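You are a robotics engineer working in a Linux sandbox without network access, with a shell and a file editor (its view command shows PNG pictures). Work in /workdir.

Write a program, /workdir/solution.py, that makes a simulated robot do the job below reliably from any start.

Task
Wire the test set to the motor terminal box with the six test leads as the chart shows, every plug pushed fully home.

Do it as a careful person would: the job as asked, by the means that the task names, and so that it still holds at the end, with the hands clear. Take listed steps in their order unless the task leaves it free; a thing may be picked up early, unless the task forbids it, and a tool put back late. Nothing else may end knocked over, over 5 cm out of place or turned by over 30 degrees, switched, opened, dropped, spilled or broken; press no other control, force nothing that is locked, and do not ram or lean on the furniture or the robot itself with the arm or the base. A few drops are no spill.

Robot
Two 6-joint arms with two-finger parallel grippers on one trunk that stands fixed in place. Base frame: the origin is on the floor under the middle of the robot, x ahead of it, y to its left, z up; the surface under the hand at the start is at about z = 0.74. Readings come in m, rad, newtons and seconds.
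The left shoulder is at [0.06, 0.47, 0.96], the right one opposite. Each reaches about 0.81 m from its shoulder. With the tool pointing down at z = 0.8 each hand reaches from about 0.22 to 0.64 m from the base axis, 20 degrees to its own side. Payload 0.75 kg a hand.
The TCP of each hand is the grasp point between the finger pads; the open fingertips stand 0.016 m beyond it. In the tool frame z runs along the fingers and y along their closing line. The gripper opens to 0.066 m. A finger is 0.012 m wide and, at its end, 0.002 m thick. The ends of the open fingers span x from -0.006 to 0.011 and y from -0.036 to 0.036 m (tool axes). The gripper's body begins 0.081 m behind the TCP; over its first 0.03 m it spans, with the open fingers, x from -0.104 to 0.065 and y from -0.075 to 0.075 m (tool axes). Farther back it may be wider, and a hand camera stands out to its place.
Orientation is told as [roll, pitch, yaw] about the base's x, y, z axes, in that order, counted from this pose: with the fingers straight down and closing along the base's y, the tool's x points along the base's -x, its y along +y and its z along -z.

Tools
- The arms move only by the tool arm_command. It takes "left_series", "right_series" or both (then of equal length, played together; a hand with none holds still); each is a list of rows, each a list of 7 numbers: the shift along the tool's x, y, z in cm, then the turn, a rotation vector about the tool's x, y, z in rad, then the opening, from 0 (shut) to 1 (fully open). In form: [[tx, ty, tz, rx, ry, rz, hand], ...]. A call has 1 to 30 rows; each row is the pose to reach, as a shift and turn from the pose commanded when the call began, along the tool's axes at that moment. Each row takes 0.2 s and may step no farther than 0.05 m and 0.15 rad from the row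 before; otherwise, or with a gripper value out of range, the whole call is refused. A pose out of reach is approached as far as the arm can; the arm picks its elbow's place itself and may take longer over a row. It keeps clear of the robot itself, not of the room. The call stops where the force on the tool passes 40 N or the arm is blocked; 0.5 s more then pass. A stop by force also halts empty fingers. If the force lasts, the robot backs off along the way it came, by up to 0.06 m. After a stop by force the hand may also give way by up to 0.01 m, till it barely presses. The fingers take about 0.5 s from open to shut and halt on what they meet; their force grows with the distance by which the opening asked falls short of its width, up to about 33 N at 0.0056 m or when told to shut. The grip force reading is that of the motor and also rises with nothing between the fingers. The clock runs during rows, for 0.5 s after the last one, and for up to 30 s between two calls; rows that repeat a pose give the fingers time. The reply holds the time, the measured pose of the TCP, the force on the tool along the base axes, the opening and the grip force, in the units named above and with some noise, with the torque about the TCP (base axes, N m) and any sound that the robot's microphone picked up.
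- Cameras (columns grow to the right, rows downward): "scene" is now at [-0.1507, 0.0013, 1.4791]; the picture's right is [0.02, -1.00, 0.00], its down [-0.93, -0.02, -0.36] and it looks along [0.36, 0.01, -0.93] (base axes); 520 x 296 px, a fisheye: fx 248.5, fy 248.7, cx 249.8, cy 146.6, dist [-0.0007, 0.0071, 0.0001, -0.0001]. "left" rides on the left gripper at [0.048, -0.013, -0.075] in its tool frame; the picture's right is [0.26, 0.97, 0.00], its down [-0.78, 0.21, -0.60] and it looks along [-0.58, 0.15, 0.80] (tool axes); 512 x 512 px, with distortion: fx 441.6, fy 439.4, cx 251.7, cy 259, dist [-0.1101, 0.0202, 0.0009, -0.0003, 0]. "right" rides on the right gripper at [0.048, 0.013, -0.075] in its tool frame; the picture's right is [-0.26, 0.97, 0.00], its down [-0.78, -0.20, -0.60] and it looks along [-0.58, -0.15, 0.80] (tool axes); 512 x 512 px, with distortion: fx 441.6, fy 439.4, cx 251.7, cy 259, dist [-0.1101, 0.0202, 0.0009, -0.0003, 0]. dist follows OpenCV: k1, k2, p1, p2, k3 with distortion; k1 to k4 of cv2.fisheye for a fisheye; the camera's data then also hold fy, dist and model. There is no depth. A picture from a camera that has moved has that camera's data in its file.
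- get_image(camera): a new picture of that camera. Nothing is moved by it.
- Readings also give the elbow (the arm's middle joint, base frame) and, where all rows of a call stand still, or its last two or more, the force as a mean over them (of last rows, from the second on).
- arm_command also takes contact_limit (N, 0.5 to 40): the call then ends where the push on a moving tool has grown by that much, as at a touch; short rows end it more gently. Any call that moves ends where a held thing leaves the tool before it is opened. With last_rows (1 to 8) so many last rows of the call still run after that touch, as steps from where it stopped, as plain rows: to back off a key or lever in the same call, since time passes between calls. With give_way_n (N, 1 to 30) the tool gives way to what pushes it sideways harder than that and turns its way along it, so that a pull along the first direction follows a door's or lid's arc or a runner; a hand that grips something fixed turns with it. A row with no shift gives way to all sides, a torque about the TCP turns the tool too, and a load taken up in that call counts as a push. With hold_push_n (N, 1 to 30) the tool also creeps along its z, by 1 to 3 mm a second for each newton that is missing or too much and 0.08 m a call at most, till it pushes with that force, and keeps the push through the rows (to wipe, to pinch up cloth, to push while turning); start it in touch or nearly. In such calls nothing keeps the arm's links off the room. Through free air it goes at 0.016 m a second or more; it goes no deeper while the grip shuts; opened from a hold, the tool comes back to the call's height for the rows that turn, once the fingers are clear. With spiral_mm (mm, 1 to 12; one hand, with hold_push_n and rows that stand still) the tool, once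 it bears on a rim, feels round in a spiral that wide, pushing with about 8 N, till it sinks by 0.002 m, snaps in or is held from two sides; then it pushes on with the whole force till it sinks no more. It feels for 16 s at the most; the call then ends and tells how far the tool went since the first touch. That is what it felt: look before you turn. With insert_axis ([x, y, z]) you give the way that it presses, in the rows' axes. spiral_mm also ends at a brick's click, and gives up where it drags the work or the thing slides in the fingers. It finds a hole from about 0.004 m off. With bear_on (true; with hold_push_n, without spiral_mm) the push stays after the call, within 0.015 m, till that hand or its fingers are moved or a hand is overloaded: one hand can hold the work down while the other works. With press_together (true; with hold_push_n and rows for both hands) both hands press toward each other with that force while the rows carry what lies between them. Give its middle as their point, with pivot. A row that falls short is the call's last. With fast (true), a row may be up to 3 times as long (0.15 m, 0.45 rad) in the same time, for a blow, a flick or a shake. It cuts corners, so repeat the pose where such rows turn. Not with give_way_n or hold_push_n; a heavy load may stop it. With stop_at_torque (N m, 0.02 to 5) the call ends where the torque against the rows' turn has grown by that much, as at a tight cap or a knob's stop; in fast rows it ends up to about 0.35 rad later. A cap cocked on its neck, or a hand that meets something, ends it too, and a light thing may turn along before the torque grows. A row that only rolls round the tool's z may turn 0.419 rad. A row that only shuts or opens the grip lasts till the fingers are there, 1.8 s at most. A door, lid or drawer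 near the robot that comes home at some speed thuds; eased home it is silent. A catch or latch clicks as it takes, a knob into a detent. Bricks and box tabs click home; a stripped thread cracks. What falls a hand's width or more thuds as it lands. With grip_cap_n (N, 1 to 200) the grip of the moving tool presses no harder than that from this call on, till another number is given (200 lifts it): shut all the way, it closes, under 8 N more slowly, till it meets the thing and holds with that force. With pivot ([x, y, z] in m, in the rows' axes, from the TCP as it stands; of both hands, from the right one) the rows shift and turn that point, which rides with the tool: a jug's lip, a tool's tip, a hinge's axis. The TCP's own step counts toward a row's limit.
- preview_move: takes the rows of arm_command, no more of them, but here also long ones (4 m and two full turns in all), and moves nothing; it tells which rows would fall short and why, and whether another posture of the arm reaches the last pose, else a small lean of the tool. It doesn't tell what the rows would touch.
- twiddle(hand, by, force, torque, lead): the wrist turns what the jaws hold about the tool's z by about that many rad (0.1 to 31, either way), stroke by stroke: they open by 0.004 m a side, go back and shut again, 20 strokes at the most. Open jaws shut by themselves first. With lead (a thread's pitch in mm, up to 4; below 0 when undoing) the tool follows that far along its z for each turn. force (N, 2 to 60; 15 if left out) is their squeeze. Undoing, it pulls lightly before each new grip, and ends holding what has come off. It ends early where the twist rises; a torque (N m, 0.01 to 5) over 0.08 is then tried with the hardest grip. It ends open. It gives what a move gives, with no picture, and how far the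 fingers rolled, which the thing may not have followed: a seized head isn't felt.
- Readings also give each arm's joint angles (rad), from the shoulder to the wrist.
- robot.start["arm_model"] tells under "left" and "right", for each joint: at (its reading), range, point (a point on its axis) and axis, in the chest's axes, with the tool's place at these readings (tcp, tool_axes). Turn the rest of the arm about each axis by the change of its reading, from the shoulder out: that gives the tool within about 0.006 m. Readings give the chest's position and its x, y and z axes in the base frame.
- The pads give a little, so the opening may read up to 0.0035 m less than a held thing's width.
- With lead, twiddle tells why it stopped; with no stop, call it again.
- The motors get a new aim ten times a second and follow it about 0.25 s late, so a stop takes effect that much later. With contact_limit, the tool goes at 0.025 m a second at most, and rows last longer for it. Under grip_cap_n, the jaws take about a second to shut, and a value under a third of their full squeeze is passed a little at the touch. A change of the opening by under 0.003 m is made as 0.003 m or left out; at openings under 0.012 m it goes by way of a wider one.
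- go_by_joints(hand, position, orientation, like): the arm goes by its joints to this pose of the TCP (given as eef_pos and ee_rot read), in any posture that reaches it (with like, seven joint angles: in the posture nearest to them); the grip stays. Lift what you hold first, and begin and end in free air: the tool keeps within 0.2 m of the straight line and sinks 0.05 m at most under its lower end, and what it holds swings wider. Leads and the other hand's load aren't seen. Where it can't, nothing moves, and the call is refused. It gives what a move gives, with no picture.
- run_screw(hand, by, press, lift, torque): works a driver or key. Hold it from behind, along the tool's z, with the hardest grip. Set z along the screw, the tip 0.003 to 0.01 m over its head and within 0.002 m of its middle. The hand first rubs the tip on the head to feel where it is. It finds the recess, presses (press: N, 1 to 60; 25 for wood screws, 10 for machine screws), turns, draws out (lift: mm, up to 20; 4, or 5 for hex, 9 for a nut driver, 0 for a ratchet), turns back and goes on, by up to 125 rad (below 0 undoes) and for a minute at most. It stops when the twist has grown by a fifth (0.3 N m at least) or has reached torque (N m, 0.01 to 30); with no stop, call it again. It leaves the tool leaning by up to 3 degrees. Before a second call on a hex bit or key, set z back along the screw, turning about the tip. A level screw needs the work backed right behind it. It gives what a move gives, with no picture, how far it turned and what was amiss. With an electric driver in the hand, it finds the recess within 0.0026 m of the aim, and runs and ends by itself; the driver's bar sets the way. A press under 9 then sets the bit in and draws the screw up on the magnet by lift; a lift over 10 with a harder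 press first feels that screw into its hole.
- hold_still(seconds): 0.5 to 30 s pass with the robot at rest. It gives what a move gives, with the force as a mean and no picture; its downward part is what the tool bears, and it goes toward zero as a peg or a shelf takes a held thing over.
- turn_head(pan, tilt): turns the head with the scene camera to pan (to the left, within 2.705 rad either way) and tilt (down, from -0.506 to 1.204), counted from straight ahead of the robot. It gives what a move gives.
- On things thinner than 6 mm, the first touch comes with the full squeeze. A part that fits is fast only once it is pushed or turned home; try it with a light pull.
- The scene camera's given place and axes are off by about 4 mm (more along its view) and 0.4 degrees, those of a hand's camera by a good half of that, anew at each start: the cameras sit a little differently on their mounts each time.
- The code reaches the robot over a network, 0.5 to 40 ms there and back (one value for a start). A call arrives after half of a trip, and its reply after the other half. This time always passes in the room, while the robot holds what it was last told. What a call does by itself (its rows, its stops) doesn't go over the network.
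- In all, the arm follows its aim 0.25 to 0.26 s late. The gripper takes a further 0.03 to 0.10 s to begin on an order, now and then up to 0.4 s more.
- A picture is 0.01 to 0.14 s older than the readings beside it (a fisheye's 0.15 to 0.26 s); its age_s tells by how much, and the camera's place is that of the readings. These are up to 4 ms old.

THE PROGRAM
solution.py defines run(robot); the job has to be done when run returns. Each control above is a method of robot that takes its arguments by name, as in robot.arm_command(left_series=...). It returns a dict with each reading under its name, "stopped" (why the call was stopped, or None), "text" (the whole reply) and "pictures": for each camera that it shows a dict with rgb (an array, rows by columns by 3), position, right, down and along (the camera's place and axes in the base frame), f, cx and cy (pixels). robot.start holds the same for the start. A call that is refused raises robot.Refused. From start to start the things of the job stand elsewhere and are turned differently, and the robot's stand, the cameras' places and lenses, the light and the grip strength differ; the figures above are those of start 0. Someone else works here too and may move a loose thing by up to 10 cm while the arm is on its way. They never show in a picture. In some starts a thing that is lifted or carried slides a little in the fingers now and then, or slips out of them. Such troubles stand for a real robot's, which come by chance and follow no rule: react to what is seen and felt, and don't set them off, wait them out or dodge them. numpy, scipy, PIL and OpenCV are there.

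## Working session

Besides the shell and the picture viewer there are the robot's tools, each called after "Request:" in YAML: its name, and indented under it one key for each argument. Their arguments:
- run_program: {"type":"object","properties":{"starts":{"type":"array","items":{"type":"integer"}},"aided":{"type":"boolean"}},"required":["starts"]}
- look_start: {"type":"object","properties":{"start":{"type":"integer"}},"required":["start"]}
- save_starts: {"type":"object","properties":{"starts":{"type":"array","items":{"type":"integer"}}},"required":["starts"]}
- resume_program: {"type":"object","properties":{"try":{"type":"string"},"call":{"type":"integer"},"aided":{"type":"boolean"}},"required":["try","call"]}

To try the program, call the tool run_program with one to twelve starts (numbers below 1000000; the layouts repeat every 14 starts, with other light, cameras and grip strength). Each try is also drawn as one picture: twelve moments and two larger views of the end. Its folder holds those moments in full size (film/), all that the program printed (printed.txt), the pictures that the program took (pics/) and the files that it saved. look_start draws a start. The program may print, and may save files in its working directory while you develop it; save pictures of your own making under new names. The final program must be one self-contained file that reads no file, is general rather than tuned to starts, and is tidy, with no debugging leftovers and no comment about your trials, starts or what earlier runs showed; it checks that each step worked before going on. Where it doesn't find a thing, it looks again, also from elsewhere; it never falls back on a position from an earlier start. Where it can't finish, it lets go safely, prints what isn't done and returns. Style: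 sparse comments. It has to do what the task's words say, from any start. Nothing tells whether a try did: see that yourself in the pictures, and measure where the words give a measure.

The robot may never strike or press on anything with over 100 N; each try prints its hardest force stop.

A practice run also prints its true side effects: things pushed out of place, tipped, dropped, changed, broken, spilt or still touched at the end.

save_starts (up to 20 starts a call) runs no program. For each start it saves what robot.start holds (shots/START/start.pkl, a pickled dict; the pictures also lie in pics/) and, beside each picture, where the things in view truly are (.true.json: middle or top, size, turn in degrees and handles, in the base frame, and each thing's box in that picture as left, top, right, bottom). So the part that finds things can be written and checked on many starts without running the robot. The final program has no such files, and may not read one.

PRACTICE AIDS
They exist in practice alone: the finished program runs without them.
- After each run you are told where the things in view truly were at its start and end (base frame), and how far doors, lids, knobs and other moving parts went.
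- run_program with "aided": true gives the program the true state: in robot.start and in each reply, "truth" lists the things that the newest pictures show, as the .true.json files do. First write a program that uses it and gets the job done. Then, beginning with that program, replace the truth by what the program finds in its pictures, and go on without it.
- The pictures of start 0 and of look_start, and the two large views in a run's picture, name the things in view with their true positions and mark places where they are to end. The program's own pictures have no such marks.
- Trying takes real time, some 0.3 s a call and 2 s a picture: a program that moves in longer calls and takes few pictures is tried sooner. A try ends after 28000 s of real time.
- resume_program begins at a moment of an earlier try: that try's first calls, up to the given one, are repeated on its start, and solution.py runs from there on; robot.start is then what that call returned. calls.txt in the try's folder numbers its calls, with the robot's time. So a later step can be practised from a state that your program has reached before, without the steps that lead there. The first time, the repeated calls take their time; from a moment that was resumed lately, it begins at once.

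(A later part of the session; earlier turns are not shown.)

View /workdir/dev/v.png

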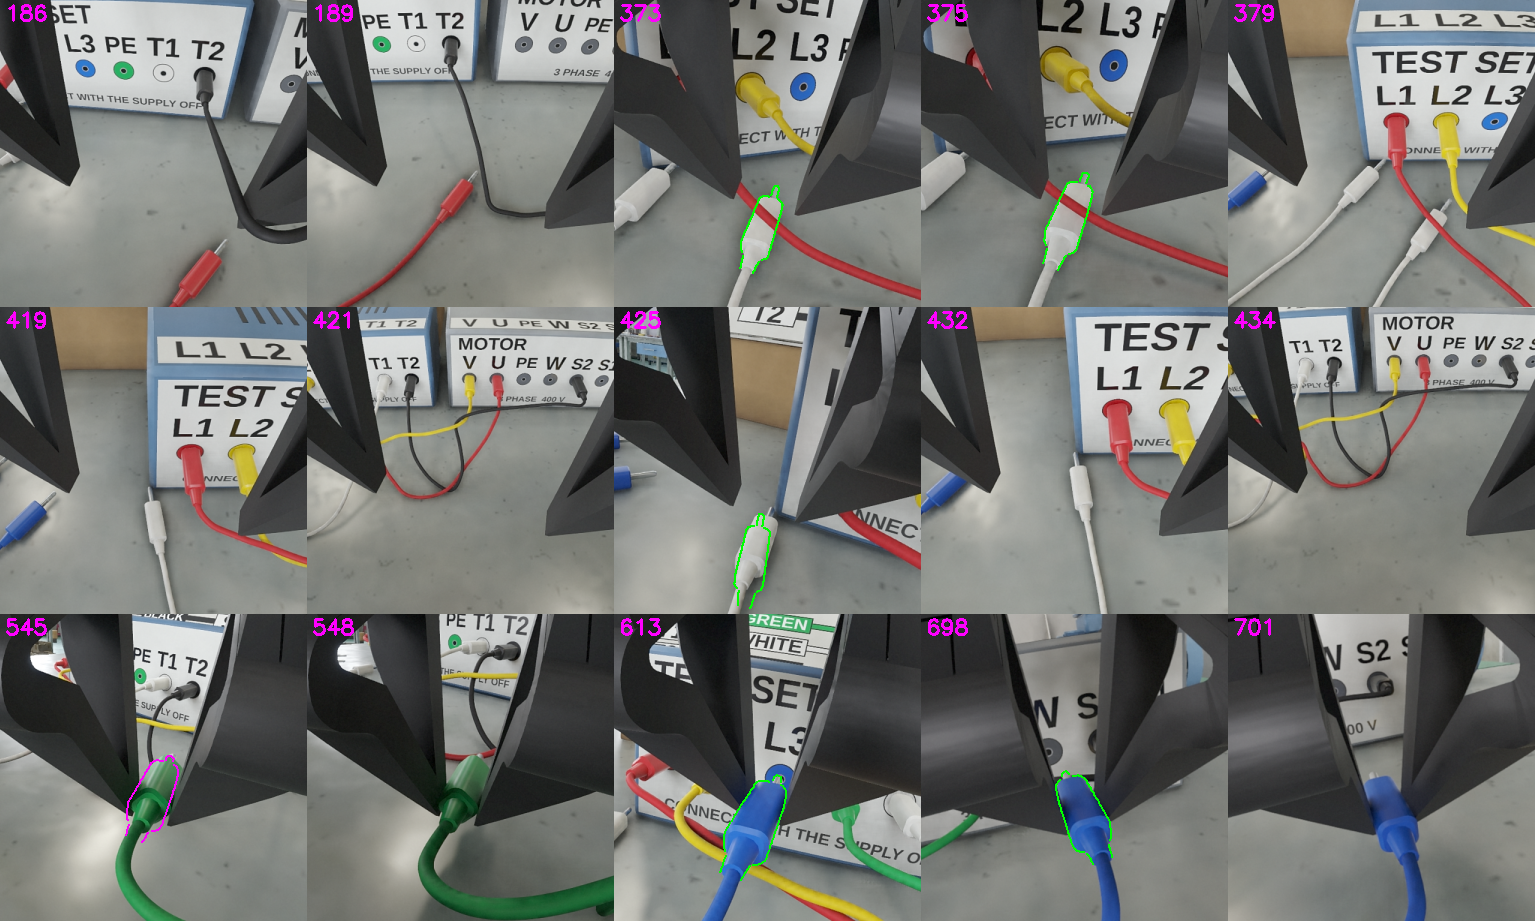

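```bash
cd /workdir; python - <<'EOF'
import cv2
im=cv2.imread('runs/010_start0/film.png'); print(im.shape)
h=im.shape[0]; cv2.imwrite('dev/v.png',im[int(h*0.58):])
EOF
grep -v " mv \|cand\|track\|held" runs/010_start0/log.txt | grep "tip\|feel\|push" | awk '{printf "%s %s %s %s %s %s %s | ", $2,$3,$4,$5,$6,$7,$8; if ($2=="push" && $3=="6") printf "\n"}' | sed 's/\[ */[/g' | cut -c1-700 | head -8
```

```text
(1000, 1280, 3)
tip -0.018 [-18.9 0.2 -0.4]   | tip -0.011 [-10.6 -0.6 -1.3]   | tip -0.005 [-4.3 1.4 0.6]   | tip -0.001 [-1. -1.1 2.1]   | feel 0 [1.7 -0.2 1.6] [-7.5 | feel 1 [3.6 0.1 0.7] [-7.2 -3.7 | push 6 6.504 [-10. -4.5 0.3]  | 
push 11 10.86 [-16.7 -4.7 0.5]  | push 16 12.58 [-23.4 -6.6 2.5]  | push 20 17.44 [-22.1 -4.5 -1.5]  | push 23 17.47 [-15.3 2.1 -3.5]  | tip -0.018 [-16.2 2. 4. ]  | tip -0.011 [-10.4 -0.9 -0.1]   | tip -0.005 [-4.4 -0.5 -0. ]  | tip -0.001 [-1.4 0.6 0.3]   | feel 0 [2.4 -0.4 0.2] [-3.3 | feel 1 [4.9 0.1 0. ] [-11.4 | push 6 6.776 [-10.7 -7.3 1.4]  | 
push 11 11.07 [-16.9 -10.8 -0.1]  | push 16 14.13 [-24.8 -14.2 1. ] | push 20 16.83 [-25.4 -11.9 -1.1]  | push 23 17.1 [-24. -6.8 -2.1]  | tip -0.018 [-17.9 -1.3 -0.3]   | tip -0.011 [-10.9 -1.4 -0.4]   | tip -0.005 [-5.9 -0.7 -0.7]   | tip -0.001 [-1.1 -0.6 0.2]   | feel 0 [1.6 0.2 0.8] [-6.6 3.3 | feel 1 [3.4 -0. 0.4] [-6.6 | feel 2 [4.8 -0. 0.3] [-6.6 | push 6 6.458 [-11.2 3.4 1.7]  | 
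push 11 9.803 [-10.4 1.4 -0.4]  | push 16 11.63 [-17.6 2. 0.2]  | push 20 14.2 [-21.7 3.4 -1.1]  | push 23 16.43 [-25.5 3.2 -0.3]  | push 26 16.44 [-26.9 2.1 -1.3]  | tip -0.018 [-18.5 0.7 -0.1]   | tip -0.011 [-11.6 0.2 -0.5]   | tip -0.005 [-4.9 0.3 0. ]  | tip -0.001 [0.4482 -0.7165 0.6765]  | feel 0 [2.4 0.1 0.4] [-7.2 -6.5 | feel 1 [3.3 0.1 0.4] [-6.9 -5.2 | feel 2 [3.6 0.1 0.4] [-8.8 -7.2 | push 6 5.32 [-11.5 -6.8 1.9]  | 
push 11 9.178 [-12.4 -5.3 -1.3]  | push 16 11 [-17.9 -5.7 -0.4]  | push 20 15.07 [-19.7 -5.1 -1.6]  | push 23 16.05 [-26.7 -7.5 0. ] | push 26 16.02 [-29.4 -7.7 -0.3]  | tip -0.018 [-16.7 0.1 0.1]   | tip -0.011 [-11.8 0.5 -0.8]   | tip -0.005 [-4.5 -0.3 -0. ]  | tip -0.001 [-2.4 0.3 0.6]   | feel 0 [2.1 -0.5 1.1] [-9.2 | feel 1 [4.7 -0.1 0.2] [-9.1 | push 6 9.718 [-12.7 -8.6 0.1]  | 
push 11 12.28 [-20. -10.3 0.9]  | push 16 13.42 [-27. -13.4 2.1]  | push 20 16.45 [-28. -11.1 0.4]  | push 23 16.4 [-30.1 -9.3 0.4]  | push 6 16.41 [-19.7 -14. 2.9]  | 
push 11 16.83 [-22.8 -13.5 1.1]  | push 16 16.88 [-18.8 -4.8 -1.5]  | push 20 16.97 [-26.4 -10.3 -2.9]  | push 23 17.02 [-26.4 -6.9 -4. ] | push 26 17.01 [-31.9 -10.2 -5.3]  | tip -0.018 [-19.2 -2.1 -2.8]   | tip -0.011 [-10.3 -0.1 -1.4]   | tip -0.005 [-5.2 -0.1 -0.8]   | tip -0.001 [-0.2108 0.0378 -0.049 ]  | feel 0 [2.6 0. 0.3] [-5.4 2.3 | feel 1 [3.4 0.1 0.2] [-9.1 4.8 | feel 2 [3.9 0.1 0.2] [-9.9 5.3 | push 6 4.918 [-13.7 5.3 3. ] | 
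push 11 9.342 [-15.7 4.2 0.9]  | push 16 11.76 [-21.4 5.1 1.7]  | push 20 15.78 [-24.2 4.3 1. ] | push 23 15.87 [-26.3 2.6 1.3]  | tip -0.018 [-21.4 3.2 -1.7]   | tip -0.011 [-12.6 3.6 -2.8]   | tip -0.005 [-6.4 1.4 -3.7]   | tip -0.001 [-1.5 0.6 -1.6]   | feel 0 [0.2312 0.0888 -0.1266] [-9.9 | feel 1 [3.4 -0. 0.6] [-9.3 | feel 2 [6. -0. 0.6] [-11.2 | push 6 10.43 [-12.1 6.1 3.4]  | 
```

View /workdir/dev/v.png

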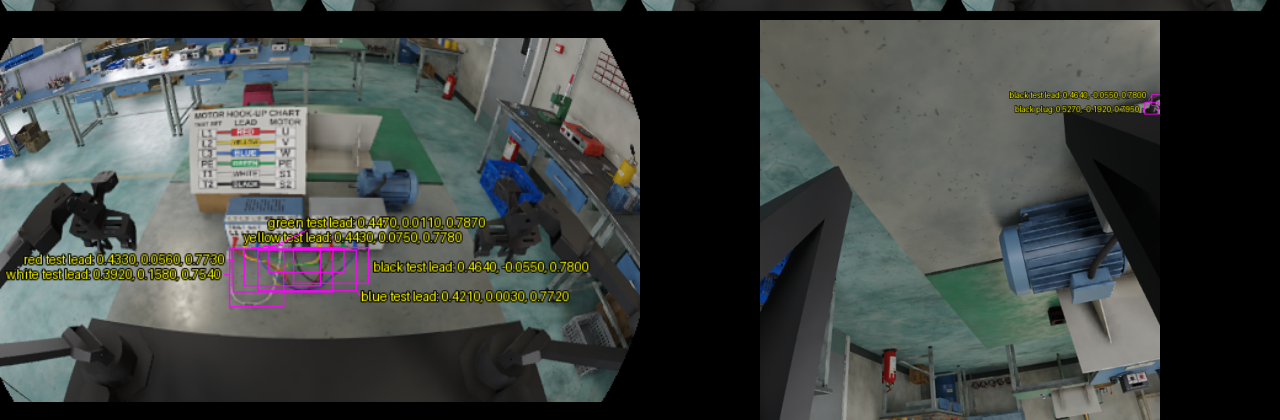

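```bash
cd /workdir && ls && wc -l src/*.py dev/*.py && cat src/a_head.py src/b_fit.py
```

```text
dev
pics
runs
shots
solution.py
src
start0
   165 src/a_head.py
    93 src/b_fit.py
   161 src/c_panel.py
   197 src/d_arm.py
   180 src/e_plug.py
    71 src/f_room.py
   422 src/g_job.py
    20 dev/aid.py
    36 dev/base.py
    21 dev/build.py
    25 dev/cam.py
    37 dev/dbg.py
    24 dev/e1.py
    21 dev/e2.py
    51 dev/e3.py
    14 dev/e4.py
    12 dev/fing.py
    22 dev/id1.py
    17 dev/id2.py
    14 dev/id3.py
    26 dev/kin.py
    25 dev/lib.py
    12 dev/mont.py
    14 dev/mt.py
    46 dev/pan0.py
    51 dev/pan1.py
    20 dev/runlib.py
     9 dev/show.py
    14 dev/t1.py
    17 dev/t2.py
    18 dev/t3.py
    15 dev/t4.py
    13 dev/t5.py
    43 dev/t6.py
    20 dev/t7.py
     7 dev/t8.py
  1953 total
"""Wire the test set to the motor terminal box as the hook-up chart shows."""
import copy
import itertools

import cv2
import numpy as np
from scipy import ndimage as ndi
from scipy.optimize import least_squares, linear_sum_assignment
from scipy.spatial.transform import Rotation

TABLE = 0.74
SIDE = {"left": 1, "right": -1}
JAW = 0.066

# Panel frame: origin mid socket row, x into the box, y to the left, z up.
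SOCKET_STEP, SOCKET_HEIGHT, RING = 0.038, 0.055, 0.010
FACE_HALF, FACE_TOP, FACE_BOTTOM = 0.119, 0.064, 0.049
BOX_HALF, BOX_HEIGHT, BOX_DEPTH = 0.125, 0.125, 0.125

# Plug frame: origin mid body, x towards the pin, z up.
BODY_HALF, BODY_RADIUS, PIN_END, PIN_RADIUS, BOOT_END = 0.016, 0.0064, 0.033, 0.0017, -0.0285
HOME = PIN_END - BODY_HALF

rad = np.radians


class Setback(Exception):
    """A step did not work out; the job may try it another way."""


# ---------------------------------------------------------------- geometry

def pose(position=(0, 0, 0), rotation=None):
    T = np.eye(4)
    T[:3, 3] = position
    if rotation is not None:
        T[:3, :3] = rotation
    return T


def tidy(T):
    return pose(T[:3, 3], Rotation.from_matrix(T[:3, :3]).as_matrix())


def inv(T):
    return pose(-T[:3, :3].T @ T[:3, 3], T[:3, :3].T)


def apply(T, points):
    return np.asarray(points, float) @ T[:3, :3].T + T[:3, 3]


def turn(vector):
    return cv2.Rodrigues(np.array(vector, float))[0]


def turn_of(R):
    return Rotation.from_matrix(R[:3, :3]).as_rotvec()


def nudge(x):
    return pose(x[:3], turn(x[3:6]))


def gap(A, B):
    """Shift and turn from pose A to pose B, in the outer axes."""
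    return np.r_[B[:3, 3] - A[:3, 3], turn_of(B[:3, :3] @ A[:3, :3].T)]


def blend(A, B, share):
    d = gap(A, B) * share
    return pose(A[:3, 3] + d[:3], turn(d[3:]) @ A[:3, :3])


def shifted(T, shift):
    return pose(T[:3, 3] + shift, T[:3, :3])


def flat(x, y, z, yaw):
    return pose((x, y, z), turn((0, 0, yaw)))


def yaw_of(T):
    return np.arctan2(T[1, 0], T[0, 0])


def wrap(angle):
    return (angle + np.pi) % (2 * np.pi) - np.pi


DOWN = np.diag([-1.0, 1.0, -1.0])


def tool_axes(lean, yaw=0.0, roll=0.0):
    """Fingers down, then leaning so that they point ahead, then rolled and yawed."""
    return turn((0, 0, yaw)) @ turn((roll, 0, 0)) @ turn((0, -lean, 0)) @ DOWN


# ---------------------------------------------------------------- pictures

class View:
    """A picture with its lens and the camera's pose."""

    def __init__(self, data):
        self.rgb = np.asarray(data["rgb"])[..., :3].astype(np.float32)
        axes = np.array([data["right"], data["down"], data["along"]], float).T
        self.told = pose(data["position"], Rotation.from_matrix(axes).as_matrix())
        self.pose = self.told
        self.K = np.array([[data["f"], 0, data["cx"]], [0, data.get("fy", data["f"]), data["cy"]], [0, 0, 1.0]])
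        self.dist = np.array(data.get("dist", np.zeros(5)), float)
        self.fisheye = data.get("model") == "fisheye"
        self.free = np.ones(self.rgb.shape[:2], np.float32)

    def lens(self, X):
        depth = np.maximum(X[..., 2], 1e-3)
        x, y, k = X[..., 0] / depth, X[..., 1] / depth, self.dist
        r2 = x * x + y * y
        if self.fisheye:
            r = np.sqrt(r2) + 1e-9
            t = np.arctan(r)
            g = t * np.polyval([k[3], k[2], k[1], k[0], 1], t * t) / r
            u, v = x * g, y * g
        else:
            g = np.polyval([k[4], k[1], k[0], 1], np.minimum(r2, 2))
            u = x * g + 2 * k[2] * x * y + k[3] * np.minimum(r2 + 2 * x * x, 6)
            v = y * g + 2 * k[3] * x * y + k[2] * np.minimum(r2 + 2 * y * y, 6)
        return np.stack([u * self.K[0, 0] + self.K[0, 2], v * self.K[1, 1] + self.K[1, 2]], -1)

    def pixels(self, points):
        return self.lens(apply(inv(self.pose), points))

    def rays(self, uv):
        n = cv2.undistortPointsIter(np.asarray(uv, float).reshape(-1, 1, 2), self.K, self.dist, None, None, (3, 20, 1e-6))
        return np.c_[n.reshape(-1, 2), np.ones(len(n))]


def sample(image, uv):
    uv = np.clip(uv, -1e4, 1e4).astype(np.float32)
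    if uv.ndim == 2:
        return sample(image, uv[None])[0]
    return cv2.remap(image, uv[..., 0], uv[..., 1], cv2.INTER_LINEAR)


def blur(image, sigma):
    return cv2.GaussianBlur(image, (0, 0), sigma)


def correlate(image, template, mask=None):
    score = cv2.matchTemplate(image, template, cv2.TM_CCOEFF_NORMED, mask=mask)
    score[~np.isfinite(score) | (np.abs(score) > 1.01)] = 0
    return score


def peak_offset(before, at, after):
    return np.clip(0.5 * (before - after) / np.minimum(before - 2 * at + after, -1e-9), -1, 1)


def peak(score):
    """Column, row and height of the highest value, to a fraction of a cell."""
    r, c = np.unravel_index(score.argmax(), score.shape)
    dc = peak_offset(*score[r, c - 1:c + 2]) if 0 < c < score.shape[1] - 1 else 0
    dr = peak_offset(*score[r - 1:r + 2, c]) if 0 < r < score.shape[0] - 1 else 0
    return c + dc, r + dr, score[r, c]


# ---------------------------------------------------------------- fitting models to pictures

def solve_pose(view, T, points, found, normals, prior, spread, about, noise=1.0):
    """Robustly move T (thing in the camera frame) till its points lie on the lines found.

    spread tells how far T may stray from the prior, along and around the axes of the frame `about`.
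    """
    def residuals(M):
        stray = gap(np.eye(4), inv(about) @ M @ inv(prior) @ about)
        return ((view.lens(apply(M, points)) - found) * normals).sum(1) / noise, stray / spread

    T, prior, about = (tidy(M) for M in (T, prior, about))
    moves = [about @ nudge(step) @ inv(about) for step in np.eye(6) * 1e-5]
    for width in (8, 4, 2, 1, 1, 1):
        miss, stray = residuals(T)
        r = np.r_[miss, stray]
        J = np.array([np.concatenate(residuals(M @ T)) - r for M in moves]).T / 1e-5
        weight = np.r_[1 / (1 + (miss / width) ** 2), np.ones(6)]
        T = about @ nudge(-np.linalg.solve(J.T * weight @ J, J.T * weight @ r)) @ inv(about) @ T
    return T, np.abs(residuals(T)[0]) * noise


def outline(view, T, corners, spacing=3.0):
    """Points along the silhouette of a convex solid, with their outward normals in the picture."""
    uv = view.lens(apply(T, corners))
    ring = cv2.convexHull(uv.astype(np.float32), returnPoints=False).ravel()
    ring = np.r_[ring, ring[0]]
    steps = np.diff(uv[ring], axis=0)
    run = np.r_[0, np.cumsum(np.linalg.norm(steps, axis=1) + 1e-9)]
    at = np.arange(spacing / 2, run[-1], spacing)
    points = np.stack([np.interp(at, run, corners[ring, k]) for k in range(3)], 1)
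    side = steps[np.searchsorted(run, at) - 1]
    normals = np.c_[side[:, 1], -side[:, 0]] / np.linalg.norm(side, axis=1, keepdims=True)
    normals *= np.sign(((view.lens(apply(T, points)) - uv.mean(0)) * normals).sum(1, keepdims=True))
    return points, normals


def find_edges(free, image, uv, normals, reach, polarity=0):
    """The strongest edge within reach along each normal: its place and strength (0 where hidden).

    polarity 1 asks for an edge that gets darker outward, -1 for brighter, 0 for any change of colour.
    """
    step = max(0.5, reach / 16)
    offsets = np.arange(-reach - 2 * step, reach + 2.1 * step, step)
    line = uv[:, None] + normals[:, None] * offsets[None, :, None]
    along = normals[:, None, ::-1] * [1, -1]
    profile = sum(sample(image, line + k * along) for k in (-1, 0, 1)) / 3
    slope = ndi.gaussian_filter1d(profile, max(1.0, 0.8 / step), axis=1, order=1) / step
    slope = np.maximum(-polarity * slope, 0) if polarity else np.sqrt((slope ** 2).mean(2))
    seen = sample(free, line) > 0.99
    rated = slope * np.exp(-0.5 * (offsets / reach) ** 2) * seen
    crest = (slope[:, 1:-1] >= slope[:, :-2]) & (slope[:, 1:-1] >= slope[:, 2:])
    k = (rated[:, 1:-1] * crest).argmax(1) + 1
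    i = np.arange(len(k))
    shift = offsets[k] + step * peak_offset(slope[i, k - 1], slope[i, k], slope[i, k + 1])
    usable = crest[i, k - 1] & seen[i, k - 1] & seen[i, k + 1] & seen[:, len(offsets) // 2]
    return uv + normals * shift[:, None], slope[i, k] * usable


def finger_corners(side, opening, back=-0.045):
    """The wedge of one finger in the tool frame."""
    points = []
    for z in np.linspace(0.0165, back, 5):
        up = 0.0165 - z
        for x in (0.0069 + 0.195 * up, -0.0036 - 0.39 * up):
            points += [(x, side * (opening / 2 + out), z) for out in (0.115 * up, 0.0012 + 0.46 * up)]
    return np.array(points)


def hide_fingers(view, mount, opening, margin=3, sides=(1, -1)):
    mask = np.zeros(view.free.shape, np.uint8)
    for side in sides:
        base = [(x, side * (opening / 2 + out), z) for x, out, z in ((0.0145, 0.006, -0.03), (0.0145, 0.045, -0.03), (-0.01, 0.045, -0.03), (0.02, 0.008, -0.05), (-0.02, 0.04, -0.05))]
        for corners in (finger_corners(side, opening), np.array(base)):
            uv = view.lens(apply(inv(mount), corners))
            cv2.fillConvexPoly(mask, cv2.convexHull(uv.round().astype(np.int32)), 1)
    view.free = 1 - cv2.dilate(mask, np.ones((2 * margin + 1,) * 2, np.uint8)).astype(np.float32)


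def fit_mount(views, mount, opening):
    """Where the camera really sits on its hand, from the fingertips in these pictures."""
    view, prior = views[0], inv(mount)
    image = np.mean([np.log(v.rgb.mean(2) + 20) for v in views], 0) * 100
    T = prior
    for reach in (22, 10, 4, 2):
        parts = [outline(view, T, finger_corners(side, opening), 2.0) for side in (1, -1)]
        points, normals = (np.vstack(x) for x in zip(*parts))
        found, strength = find_edges(np.ones_like(view.free), image, view.lens(apply(T, points)), normals, reach, -1)
        keep = (points[:, 2] > -0.004) & (strength > 2)
        T, miss = solve_pose(view, T, points[keep], found[keep], normals[keep], prior, np.r_[[0.003] * 3, [2e-4] * 3], np.eye(4))
    return inv(T), np.mean(miss < 1.5) if keep.sum() > 60 else 0
```

```bash
cd /workdir && cat src/c_panel.py src/d_arm.py
```

```text
# ---------------------------------------------------------------- the two socket panels

def on_face(right, down):
    right, down = np.broadcast_arrays(right, down)
    return np.stack([np.zeros(right.shape), -right, -down], -1)


def face_grid(cell, pad=0.0):
    right = np.arange(-BOX_HALF - pad, BOX_HALF + pad + cell / 2, cell)
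    down = np.arange(SOCKET_HEIGHT - BOX_HEIGHT - pad, SOCKET_HEIGHT + pad + cell / 2, cell)
    return on_face(right[None, :], down[:, None])


SOCKETS = on_face((np.arange(6) - 2.5) * SOCKET_STEP, 0.0)


def face_edges(view, T, points, outward):
    """Where edges of the face lie in the picture, and their normals there."""
    uv = view.lens(apply(T, points))
    tangent = view.lens(apply(T, points + 1e-4 * np.cross(outward, (1, 0, 0)))) - uv
    normals = tangent[:, ::-1] * [1, -1] / (np.linalg.norm(tangent, axis=1, keepdims=True) + 1e-9)
    return uv, normals * np.sign(((view.lens(apply(T, points + 1e-4 * outward)) - uv) * normals).sum(1, keepdims=True))


def spot_boxes(scene):
    """Rough poses of the two panels from the head camera, the left one first."""
    cell = 0.004
    grid = face_grid(cell, cell)
    right, down = -grid[..., 1], -grid[..., 2]
    model = np.where((np.abs(right) < FACE_HALF) & (down > -FACE_TOP) & (down < FACE_BOTTOM), 1.0, 0.4)
    for socket in SOCKETS:
        model[np.linalg.norm(grid - socket, axis=-1) < RING] = 0.25
        model[(np.abs(right + socket[1]) < 0.012) & (np.abs(down + 0.025) < 0.009)] = 0.55
    model = blur(model.astype(np.float32), 0.8)
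    grey, along, hits = scene.rgb.min(2), np.arange(-0.65, 0.65, cell), []
    strip = on_face(along[None, :], down[:, :1])
    for yaw in rad(np.arange(-24, 24.1, 1.5)):
        for x in np.arange(0.38, 0.72, 0.004):
            T = flat(x, 0, TABLE + SOCKET_HEIGHT, yaw)
            score = correlate(sample(grey, scene.pixels(apply(T, strip))), model)[0]
            for k in np.flatnonzero((score == ndi.maximum_filter1d(score, 21)) & (score > 0.4)):
                hits.append((score[k], T @ pose((0, right[0, 0] - along[k], 0))))
    chosen = []
    for score, T in sorted(hits, key=lambda hit: -hit[0]):
        if all(np.linalg.norm(T[:2, 3] - other[:2, 3]) > 0.22 for other in chosen):
            dbg("box", score, T[:3, 3], np.degrees(yaw_of(T)))
            chosen.append(T)
        if len(chosen) == 2:
            return sorted(chosen, key=lambda T: -T[1, 3])
    return None


class Panel:
    """One box's face. Once learnt from a picture, it tells where a hand camera really is."""

    CELL = 0.0005

    def __init__(self, T):
        self.pose = T
        self.print = None

    def find_row(self, view, T):
        grid = face_grid(0.001, 0.07)
        grey = sample(view.rgb.min(2), view.lens(apply(T, grid)))
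        r = np.hypot(*np.mgrid[-15:16, -15:16])
        rings = (np.where(r < 2.5, 0, np.where(r < 10, 0.35, 1)), np.where(r < 2.5, 0, np.where(np.abs(r - 10) < 0.6, 0.5, 1)))
        score = np.max([correlate(grey, blur(ring.astype(np.float32), 1), (r < 14).astype(np.float32)) for ring in rings], 0)
        score = np.pad(score.clip(0, 1), 15) ** 2
        wide, best = cv2.dilate(score, np.ones((5, 5))), (0, None)
        for step, slant in itertools.product(np.arange(33, 44, 0.8), rad(np.arange(-10, 10.1, 1))):
            row = np.outer((np.arange(6) - 2.5) * step, (np.sin(slant), np.cos(slant))).round().astype(int)
            total = sum(np.roll(wide, -d, (0, 1)) for d in row)
            if total.max() > best[0]:
                best = total.max(), row + np.unravel_index(total.argmax(), total.shape)
        if best[0] < 2.2 or (best[1] < 5).any() or (best[1] > np.array(score.shape) - 6).any():
            return None
        cells = [(r - 4, c - 4) + np.array(peak(score[r - 4:r + 5, c - 4:c + 5])[1::-1]).round().astype(int) for r, c in best[1]]
        return view.lens(apply(T, [grid[r, c] for r, c in cells]))

    def learn(self, view):
        """Fit the rings and the face's rim in a picture of the whole face, and keep its print."""
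        prior = inv(view.pose) @ self.pose
        row = self.find_row(view, prior)
        if row is None:
            return False
        spread = np.r_[[0.03] * 3, [0.05] * 3]
        T, _ = solve_pose(view, prior, np.vstack([SOCKETS] * 2), np.vstack([row] * 2), np.repeat(np.eye(2), 6, 0), prior, spread, prior)
        angle = np.linspace(0, 2 * np.pi, 20, endpoint=False)
        spokes = on_face(np.cos(angle), np.sin(angle))
        across, upright = np.linspace(-0.11, 0.11, 40), np.linspace(-0.055, 0.04, 20)
        parts = [(socket + RING * spokes, -spokes) for socket in SOCKETS]
        parts += [(on_face(across, -FACE_TOP), (0, 0, 1)), (on_face(across, FACE_BOTTOM), (0, 0, -1)),
                  (on_face(-FACE_HALF, upright), (0, 1, 0)), (on_face(FACE_HALF, upright), (0, -1, 0))]
        points = np.vstack([p for p, _ in parts])
        outward = np.vstack([np.broadcast_to(n, p.shape) for p, n in parts])
        part = np.concatenate([[k] * len(p) for k, (p, _) in enumerate(parts)])
        grey = view.rgb.min(2)
        for reach in (4, 2.5, 1.5):
            uv, normals = face_edges(view, T, points, outward)
            found, strength = find_edges(view.free, grey, uv, normals, reach, 1)
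            filled = sample(grey, view.lens(apply(T, points + 0.004 * outward))) < 0.8 * sample(grey, uv - 3 * normals)
            keep = (strength > 4) & (filled | (part >= 6))
            T, miss = solve_pose(view, T, points[keep], found[keep], normals[keep], prior, spread, prior, 0.4)
        hit = np.bincount(part[keep][miss < 0.8], minlength=10) / np.bincount(part)
        grid = view.lens(apply(T, face_grid(self.CELL)))
        shown = sample(view.free, grid[12:-12, 12:-12]).mean()
        dbg("learn", hit, np.median(miss), shown)
        if (hit[:6] > 0.5).sum() < 5 or hit[6:8].min() < 0.4 or hit[8:].min() < 0.3 or shown < 0.985:
            return False
        self.print = blur(sample(grey, grid), 0.7)
        slopes = np.dstack([ndi.gaussian_filter(self.print, 1, order=order) for order in ((0, 1), (1, 0))])
        steep = np.linalg.norm(slopes, axis=2)
        cells = np.argwhere(cv2.Canny(*(16 * slopes).astype(np.int16).transpose(2, 0, 1).copy(), 16 * 0.15 * steep.max(), 16 * 0.25 * steep.max(), L2gradient=True))
        cells = cells[(cells > 8).all(1) & (cells < np.array(steep.shape) - 8).all(1)][::2]
        darker = -slopes[cells[:, 0], cells[:, 1]] / steep[cells[:, 0], cells[:, 1], None]
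        found, strength = find_edges(np.ones_like(steep), self.print, cells[:, ::-1].astype(float), darker, 1.5, 1)
        self.marks = (face_grid(self.CELL)[0, 0] + on_face(*(found.T * self.CELL)))[strength > 0]
        self.darker = on_face(*darker.T)[strength > 0]
        return True

    def slide(self, view, grey, T):
        """T moved along the face to where the print matches the picture best."""
        uv = view.lens(apply(T, face_grid(self.CELL)[16:-16:3, 16:-16:3]))
        shown = (sample(view.free, uv) > 0.99).astype(np.float32)
        coarse = blur(self.print, 2)[1::3, 1::3]
        level = blur(sample(grey, uv) * shown, 6) / (blur(shown, 6) + 1e-6)
        c, r, _ = peak(correlate(np.pad(coarse - blur(coarse, 6), 12), blur((sample(grey, uv) - level) * shown, 0.7)))
        return T @ pose(-on_face((c - 17) * 3 * self.CELL, (r - 17) * 3 * self.CELL))

    def track(self, view, doubt=0.02):
        """The panel's pose in the camera frame, or None if too little of it shows."""
        prior = inv(view.pose) @ self.pose
        places = apply(prior, self.marks)
        shown = np.flatnonzero((sample(view.free, view.lens(places)) > 0.5) & (places[:, 2] > 0.03))
        eye = inv(prior)[:3, 3]
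        if len(shown) < 60 or eye[0] > -0.4 * np.linalg.norm(eye - self.marks[shown].mean(0)):
            return None
        shown = shown[::len(shown) // 600 + 1]
        points, outward, size = self.marks[shown], self.darker[shown], view.K[0, 0] / np.median(places[shown, 2])
        grey = view.rgb.min(2)
        soft = blur(grey, np.sqrt(max((0.0007 * size) ** 2 - 0.5, 0.2)))
        for slid in ((False, True) if doubt < 0.01 else (True, False)):
            T = self.slide(view, grey, prior) if slid else prior
            for reach in (0.003, 0.002, 0.001, 0.0007):
                uv, normals = face_edges(view, T, points, outward)
                found, strength = find_edges(view.free, soft, uv, normals, max(1.5, reach * size), 1)
                keep = strength * size > 4000
                if keep.sum() < 40:
                    break
                T, miss = solve_pose(view, T, points[keep], found[keep], normals[keep], prior,
                                     np.r_[[doubt / 4 + 0.001] * 3, [doubt] * 3], np.eye(4), max(0.6, 0.0004 * size))
            else:
                good = miss < max(0.6, 0.00035 * size)
                share = good.sum() / max(1, (sample(view.free, uv) > 0.99).sum())
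                crossing = np.linalg.eigvalsh(normals[keep][good].T @ normals[keep][good])[0]
                dbg("track", slid, len(points), good.sum(), share, crossing, np.median(miss), gap(prior, T) * 1e3)
                if share > 0.45 and crossing > 12:
                    return T
        return None


# ---------------------------------------------------------------- arms

class Arm:
    """One arm. Poses given to it are true ones: it allows for its joints' offsets, droop and friction."""

    JOINTS = [0, 1, 3, 4, 5, 6]
    FRICTION = np.array([0.0065, 0.013, 0.008, 0.002, 0.002, 0.003])
    STIFFNESS = np.array([90.0, 200.0, 240.0, 70.0, 110.0, 50.0])

    def __init__(self, robot, name):
        self.robot, self.name, self.side = robot, name, SIDE[name]
        start = robot.start
        model, chest = start["arm_model"][name], pose(start["chest position"], np.array(start["chest axes"]).T)
        self.zero = np.array(model["at"])[self.JOINTS]
        self.limits = np.array(model["range"])[self.JOINTS]
        self.points = apply(chest, model["point"])[self.JOINTS]
        self.axes = np.array(model["axis"])[self.JOINTS] @ chest[:3, :3].T
        self.axes /= np.linalg.norm(self.axes, axis=1, keepdims=True)
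        self.home = chest @ pose(model["tcp"], Rotation.from_matrix(np.array(model["tool_axes"]).T).as_matrix())
        self.offset = np.zeros(6)
        self.trim = np.zeros((2, 6))
        self.read(start)
        self.told_mount = self.mount = inv(self.reading) @ View(start["pictures"][name]).told
        self.grip = min(1.0, self.opening / JAW)
        self.resync()

    def forward(self, q):
        """Tool pose, Jacobian and joint positions."""
        T, axes, points = np.eye(4), [], []
        for axis, point, angle in zip(self.axes, self.points, q - self.zero):
            axes.append(T[:3, :3] @ axis)
            points.append(T[:3, :3] @ point + T[:3, 3])
            R = turn(axis * angle)
            T = T @ pose(point - R @ point, R)
        T, axes, points = T @ self.home, np.array(axes), np.array(points)
        return T, np.vstack([np.cross(axes, T[:3, 3] - points).T, axes.T]), points

    def inverse(self, T, q):
        q = np.array(q, float)
        for _ in range(40):
            now, J, _ = self.forward(q)
            miss = gap(now, T)
            if np.abs(miss).max() < 2e-6:
                break
            step = np.linalg.solve(J.T @ J + 1e-6 * np.eye(6), J.T @ miss)
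            q += step / max(1, np.abs(step).max() / 0.3)
        return q, np.abs(miss).max() < 1e-3

    def posture(self, T, elbow=0.6):
        """Joint angles for a tool pose, if it is within easy reach and clear of the wrist's dead point."""
        wrist = apply(T @ inv(self.home), self.points[4]) - self.points[1]
        longest = np.linalg.norm(np.diff(self.points[[1, 2, 4]], axis=0), axis=1).sum()
        if np.linalg.norm(wrist) > longest:
            return None
        swing = -self.side * np.arctan2(wrist[1], wrist[0])
        heading = self.side * np.arctan2(-T[0, 1], T[1, 1])
        for roll in (0, 2 * np.pi):
            twist = wrap(swing + heading)
            q, solved = self.inverse(T, (swing, 0.3, 1.6, 0, 1.0, twist - roll * np.sign(twist)))
            inside = (q > self.limits[:, 0] + 0.08).all() and (q < self.limits[:, 1] - 0.08).all()
            if solved and inside and q[2] > elbow and abs(q[3]) < 1.6 and q[4] > 0.22:
                return q
        return None

    def droop(self, q):
        """How far the aim must lead each joint to bear the arm's weight."""
        T, _, points = self.forward(q)
        out = np.cross(self.axes[0] * np.sign(self.axes[0, 2]), turn(self.axes[0] * (q[0] - self.zero[0])) @ self.axes[1]) * -1
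        elbow, wrist, tool = ((p - points[1]) @ out for p in (points[2], points[4], T[:3, 3]))
        return np.array([0, -0.012 * elbow - 0.028 * wrist - 0.008 * tool, -0.022 * (wrist - elbow) - 0.006 * (tool - elbow), 0, 0, 0])

    def read(self, reply):
        name = self.name
        self.reading = pose(reply[name + "_eef_pos"], Rotation.from_euler("xyz", reply[name + "_ee_rot"]).as_matrix() @ DOWN)
        joints = np.array(reply[name + "_joint angles"])[self.JOINTS]
        self.q, solved = self.inverse(self.reading, joints)
        if not solved or np.abs(self.q - joints).max() > 0.05:
            self.q = joints
        self.opening = reply[name + "_opening"]
        self.force = np.array(reply.get(name + "_mean force", reply[name + "_ft_force"]))

    def resync(self):
        self.aim = self.forward(self.q + self.droop(self.q))[0]

    @property
    def tool(self):
        return self.forward(self.q + self.offset)[0]

    def look(self):
        view = View(self.robot.get_image(camera=self.name)["pictures"][self.name])
        self.reading = view.told @ inv(self.told_mount)
        q, solved = self.inverse(self.reading, self.q)
        if solved and np.abs(q - self.q).max() < 0.05:
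            self.q = q
        view.pose = self.tool @ self.mount
        hide_fingers(view, self.mount, self.opening)
        dbg_view(self, view)
        return view

    def correct(self, view, camera):
        """Take a camera pose that was measured in a picture as the true one."""
        view.pose = camera
        for _ in range(3):
            T, J, _ = self.forward(self.q + self.offset)
            J = J * np.r_[1, 1, 1, 0.1, 0.1, 0.1][:, None]
            miss = gap(T, camera @ inv(self.mount)) * np.r_[1, 1, 1, 0.1, 0.1, 0.1]
            self.offset += np.linalg.solve(J.T @ J + 1e-6 * np.eye(6), J.T @ miss - 1e-6 * self.offset)

    def send(self, aims, grip=None, **options):
        """Play commanded poses as rows; tells why the arm stopped, if it did."""
        self.grip = self.grip if grip is None else grip
        for first in range(0, len(aims), 30):
            batch = [inv(self.aim) @ T for T in aims[first:first + 30]]
            rows = [[*(100 * T[:3, 3]).tolist(), *turn_of(T).tolist(), float(self.grip)] for T in batch]
            self.reply = self.robot.arm_command(**{self.name + "_series": rows}, **options)
            self.aim = tidy(self.aim @ batch[-1])
            self.read(self.reply)
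            dbg_move(self, options)
            if self.reply["stopped"]:
                self.resync()
                return self.reply["stopped"]
        return None

    def lead(self, q, way):
        """The aim's lead on each joint that just slides it the given way (-1, 0 or 1)."""
        edges = self.droop(q) + self.trim + np.outer((-1, 1), self.FRICTION)
        return edges.mean(0) + way * (edges[1] - edges[0]) / 2

    def route(self, goals, step=0.04):
        """True joint angles along straight lines through these tool poses, or None."""
        path = [self.q + self.offset]
        for goal in goals:
            first, last = path[-1], self.posture(goal, 0.35)
            start = self.forward(first)[0]
            if last is None:
                last, solved = self.inverse(goal, first)
                if not solved or np.abs(last - first).max() > 0.8:
                    return None
            count = int(max(np.linalg.norm(goal[:3, 3] - start[:3, 3]) / step, np.abs(last - first).max() / 0.15)) + 1
            for share in np.arange(1, count + 1) / count:
                seed = first + share * (last - first)
                q, solved = self.inverse(pose(blend(start, goal, share)[:3, 3], self.forward(seed)[0][:3, :3]), seed)
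                path.append(q if solved and np.abs(q - seed).max() < 0.8 else seed)
        return path

    def move(self, *goals, grip=None, step=0.04, rest=2, learn=True):
        path = self.route(goals, step)
        if path is None:
            raise Setback(f"the {self.name} hand cannot reach {goals[-1][:3, 3].round(2)}")
        joints = np.array(path) - self.offset
        aims = [self.forward(q + self.lead(q, np.clip((q - before) / 0.002, -1, 1)))[0] for before, q in zip(joints, joints[1:])]
        if self.send(self.spaced(aims) + aims[-1:] * rest, grip):
            raise Setback(f"the {self.name} hand met something")
        if learn:
            self.learn_friction(joints[-2], joints[-1])

    def creep(self, goal, push=(0, 0, 0), learn=True):
        """A short, exact step that also bears on something with the given force."""
        q, solved = self.inverse(goal, self.q + self.offset)
        if not solved:
            raise Setback(f"the {self.name} hand cannot reach {goal[:3, 3].round(2)}")
        before, q = self.q, q - self.offset
        strain = self.forward(q)[1][:3].T @ push / self.STIFFNESS
        aim = self.forward(q + self.lead(q, np.clip((q - before) / 0.001, -1, 1)) + strain)[0]
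        stopped = self.send(self.spaced([blend(self.aim, aim, 0.5), aim]) + [aim] * 2)
        dbg("creep", (q - before) * 1e3, (q - self.q) * 1e3)
        if learn and not stopped:
            self.learn_friction(before, q, 0.6)
        return stopped

    def spaced(self, aims):
        rows = [self.aim]
        for T in aims:
            d, first = gap(rows[-1], T), rows[-1]
            count = int(max(np.linalg.norm(d[:3]) / 0.048, np.linalg.norm(d[3:]) / 0.14)) + 1
            rows += [blend(first, T, (k + 1) / count) for k in range(count)]
        return rows[1:]

    def learn_friction(self, before, wanted, gain=0.5):
        slid = wanted - before
        for j in np.flatnonzero(np.abs(slid) > 0.001):
            change = gain * np.clip(wanted[j] - self.q[j], -0.01, 0.01)
            self.trim[:, j] += 0.3 * change
            self.trim[int(slid[j] > 0), j] += 0.7 * change
        self.trim = self.trim.clip(-0.04, 0.04)

    def set_grip(self, width, rest=2):
        self.send([self.aim] * rest, min(1.0, width / JAW))

    def aimed_at(self, target, distance, lean, yaw, through=(0, 0, 0.016)):
        """The tool pose that shows the target at this distance, in line with a point of the tool."""
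        eye = self.mount[:3, 3]
        ray = (through - eye) / np.linalg.norm(through - eye)
        R = tool_axes(lean, yaw)
        return pose(target - R @ (eye + distance * ray), R)
```

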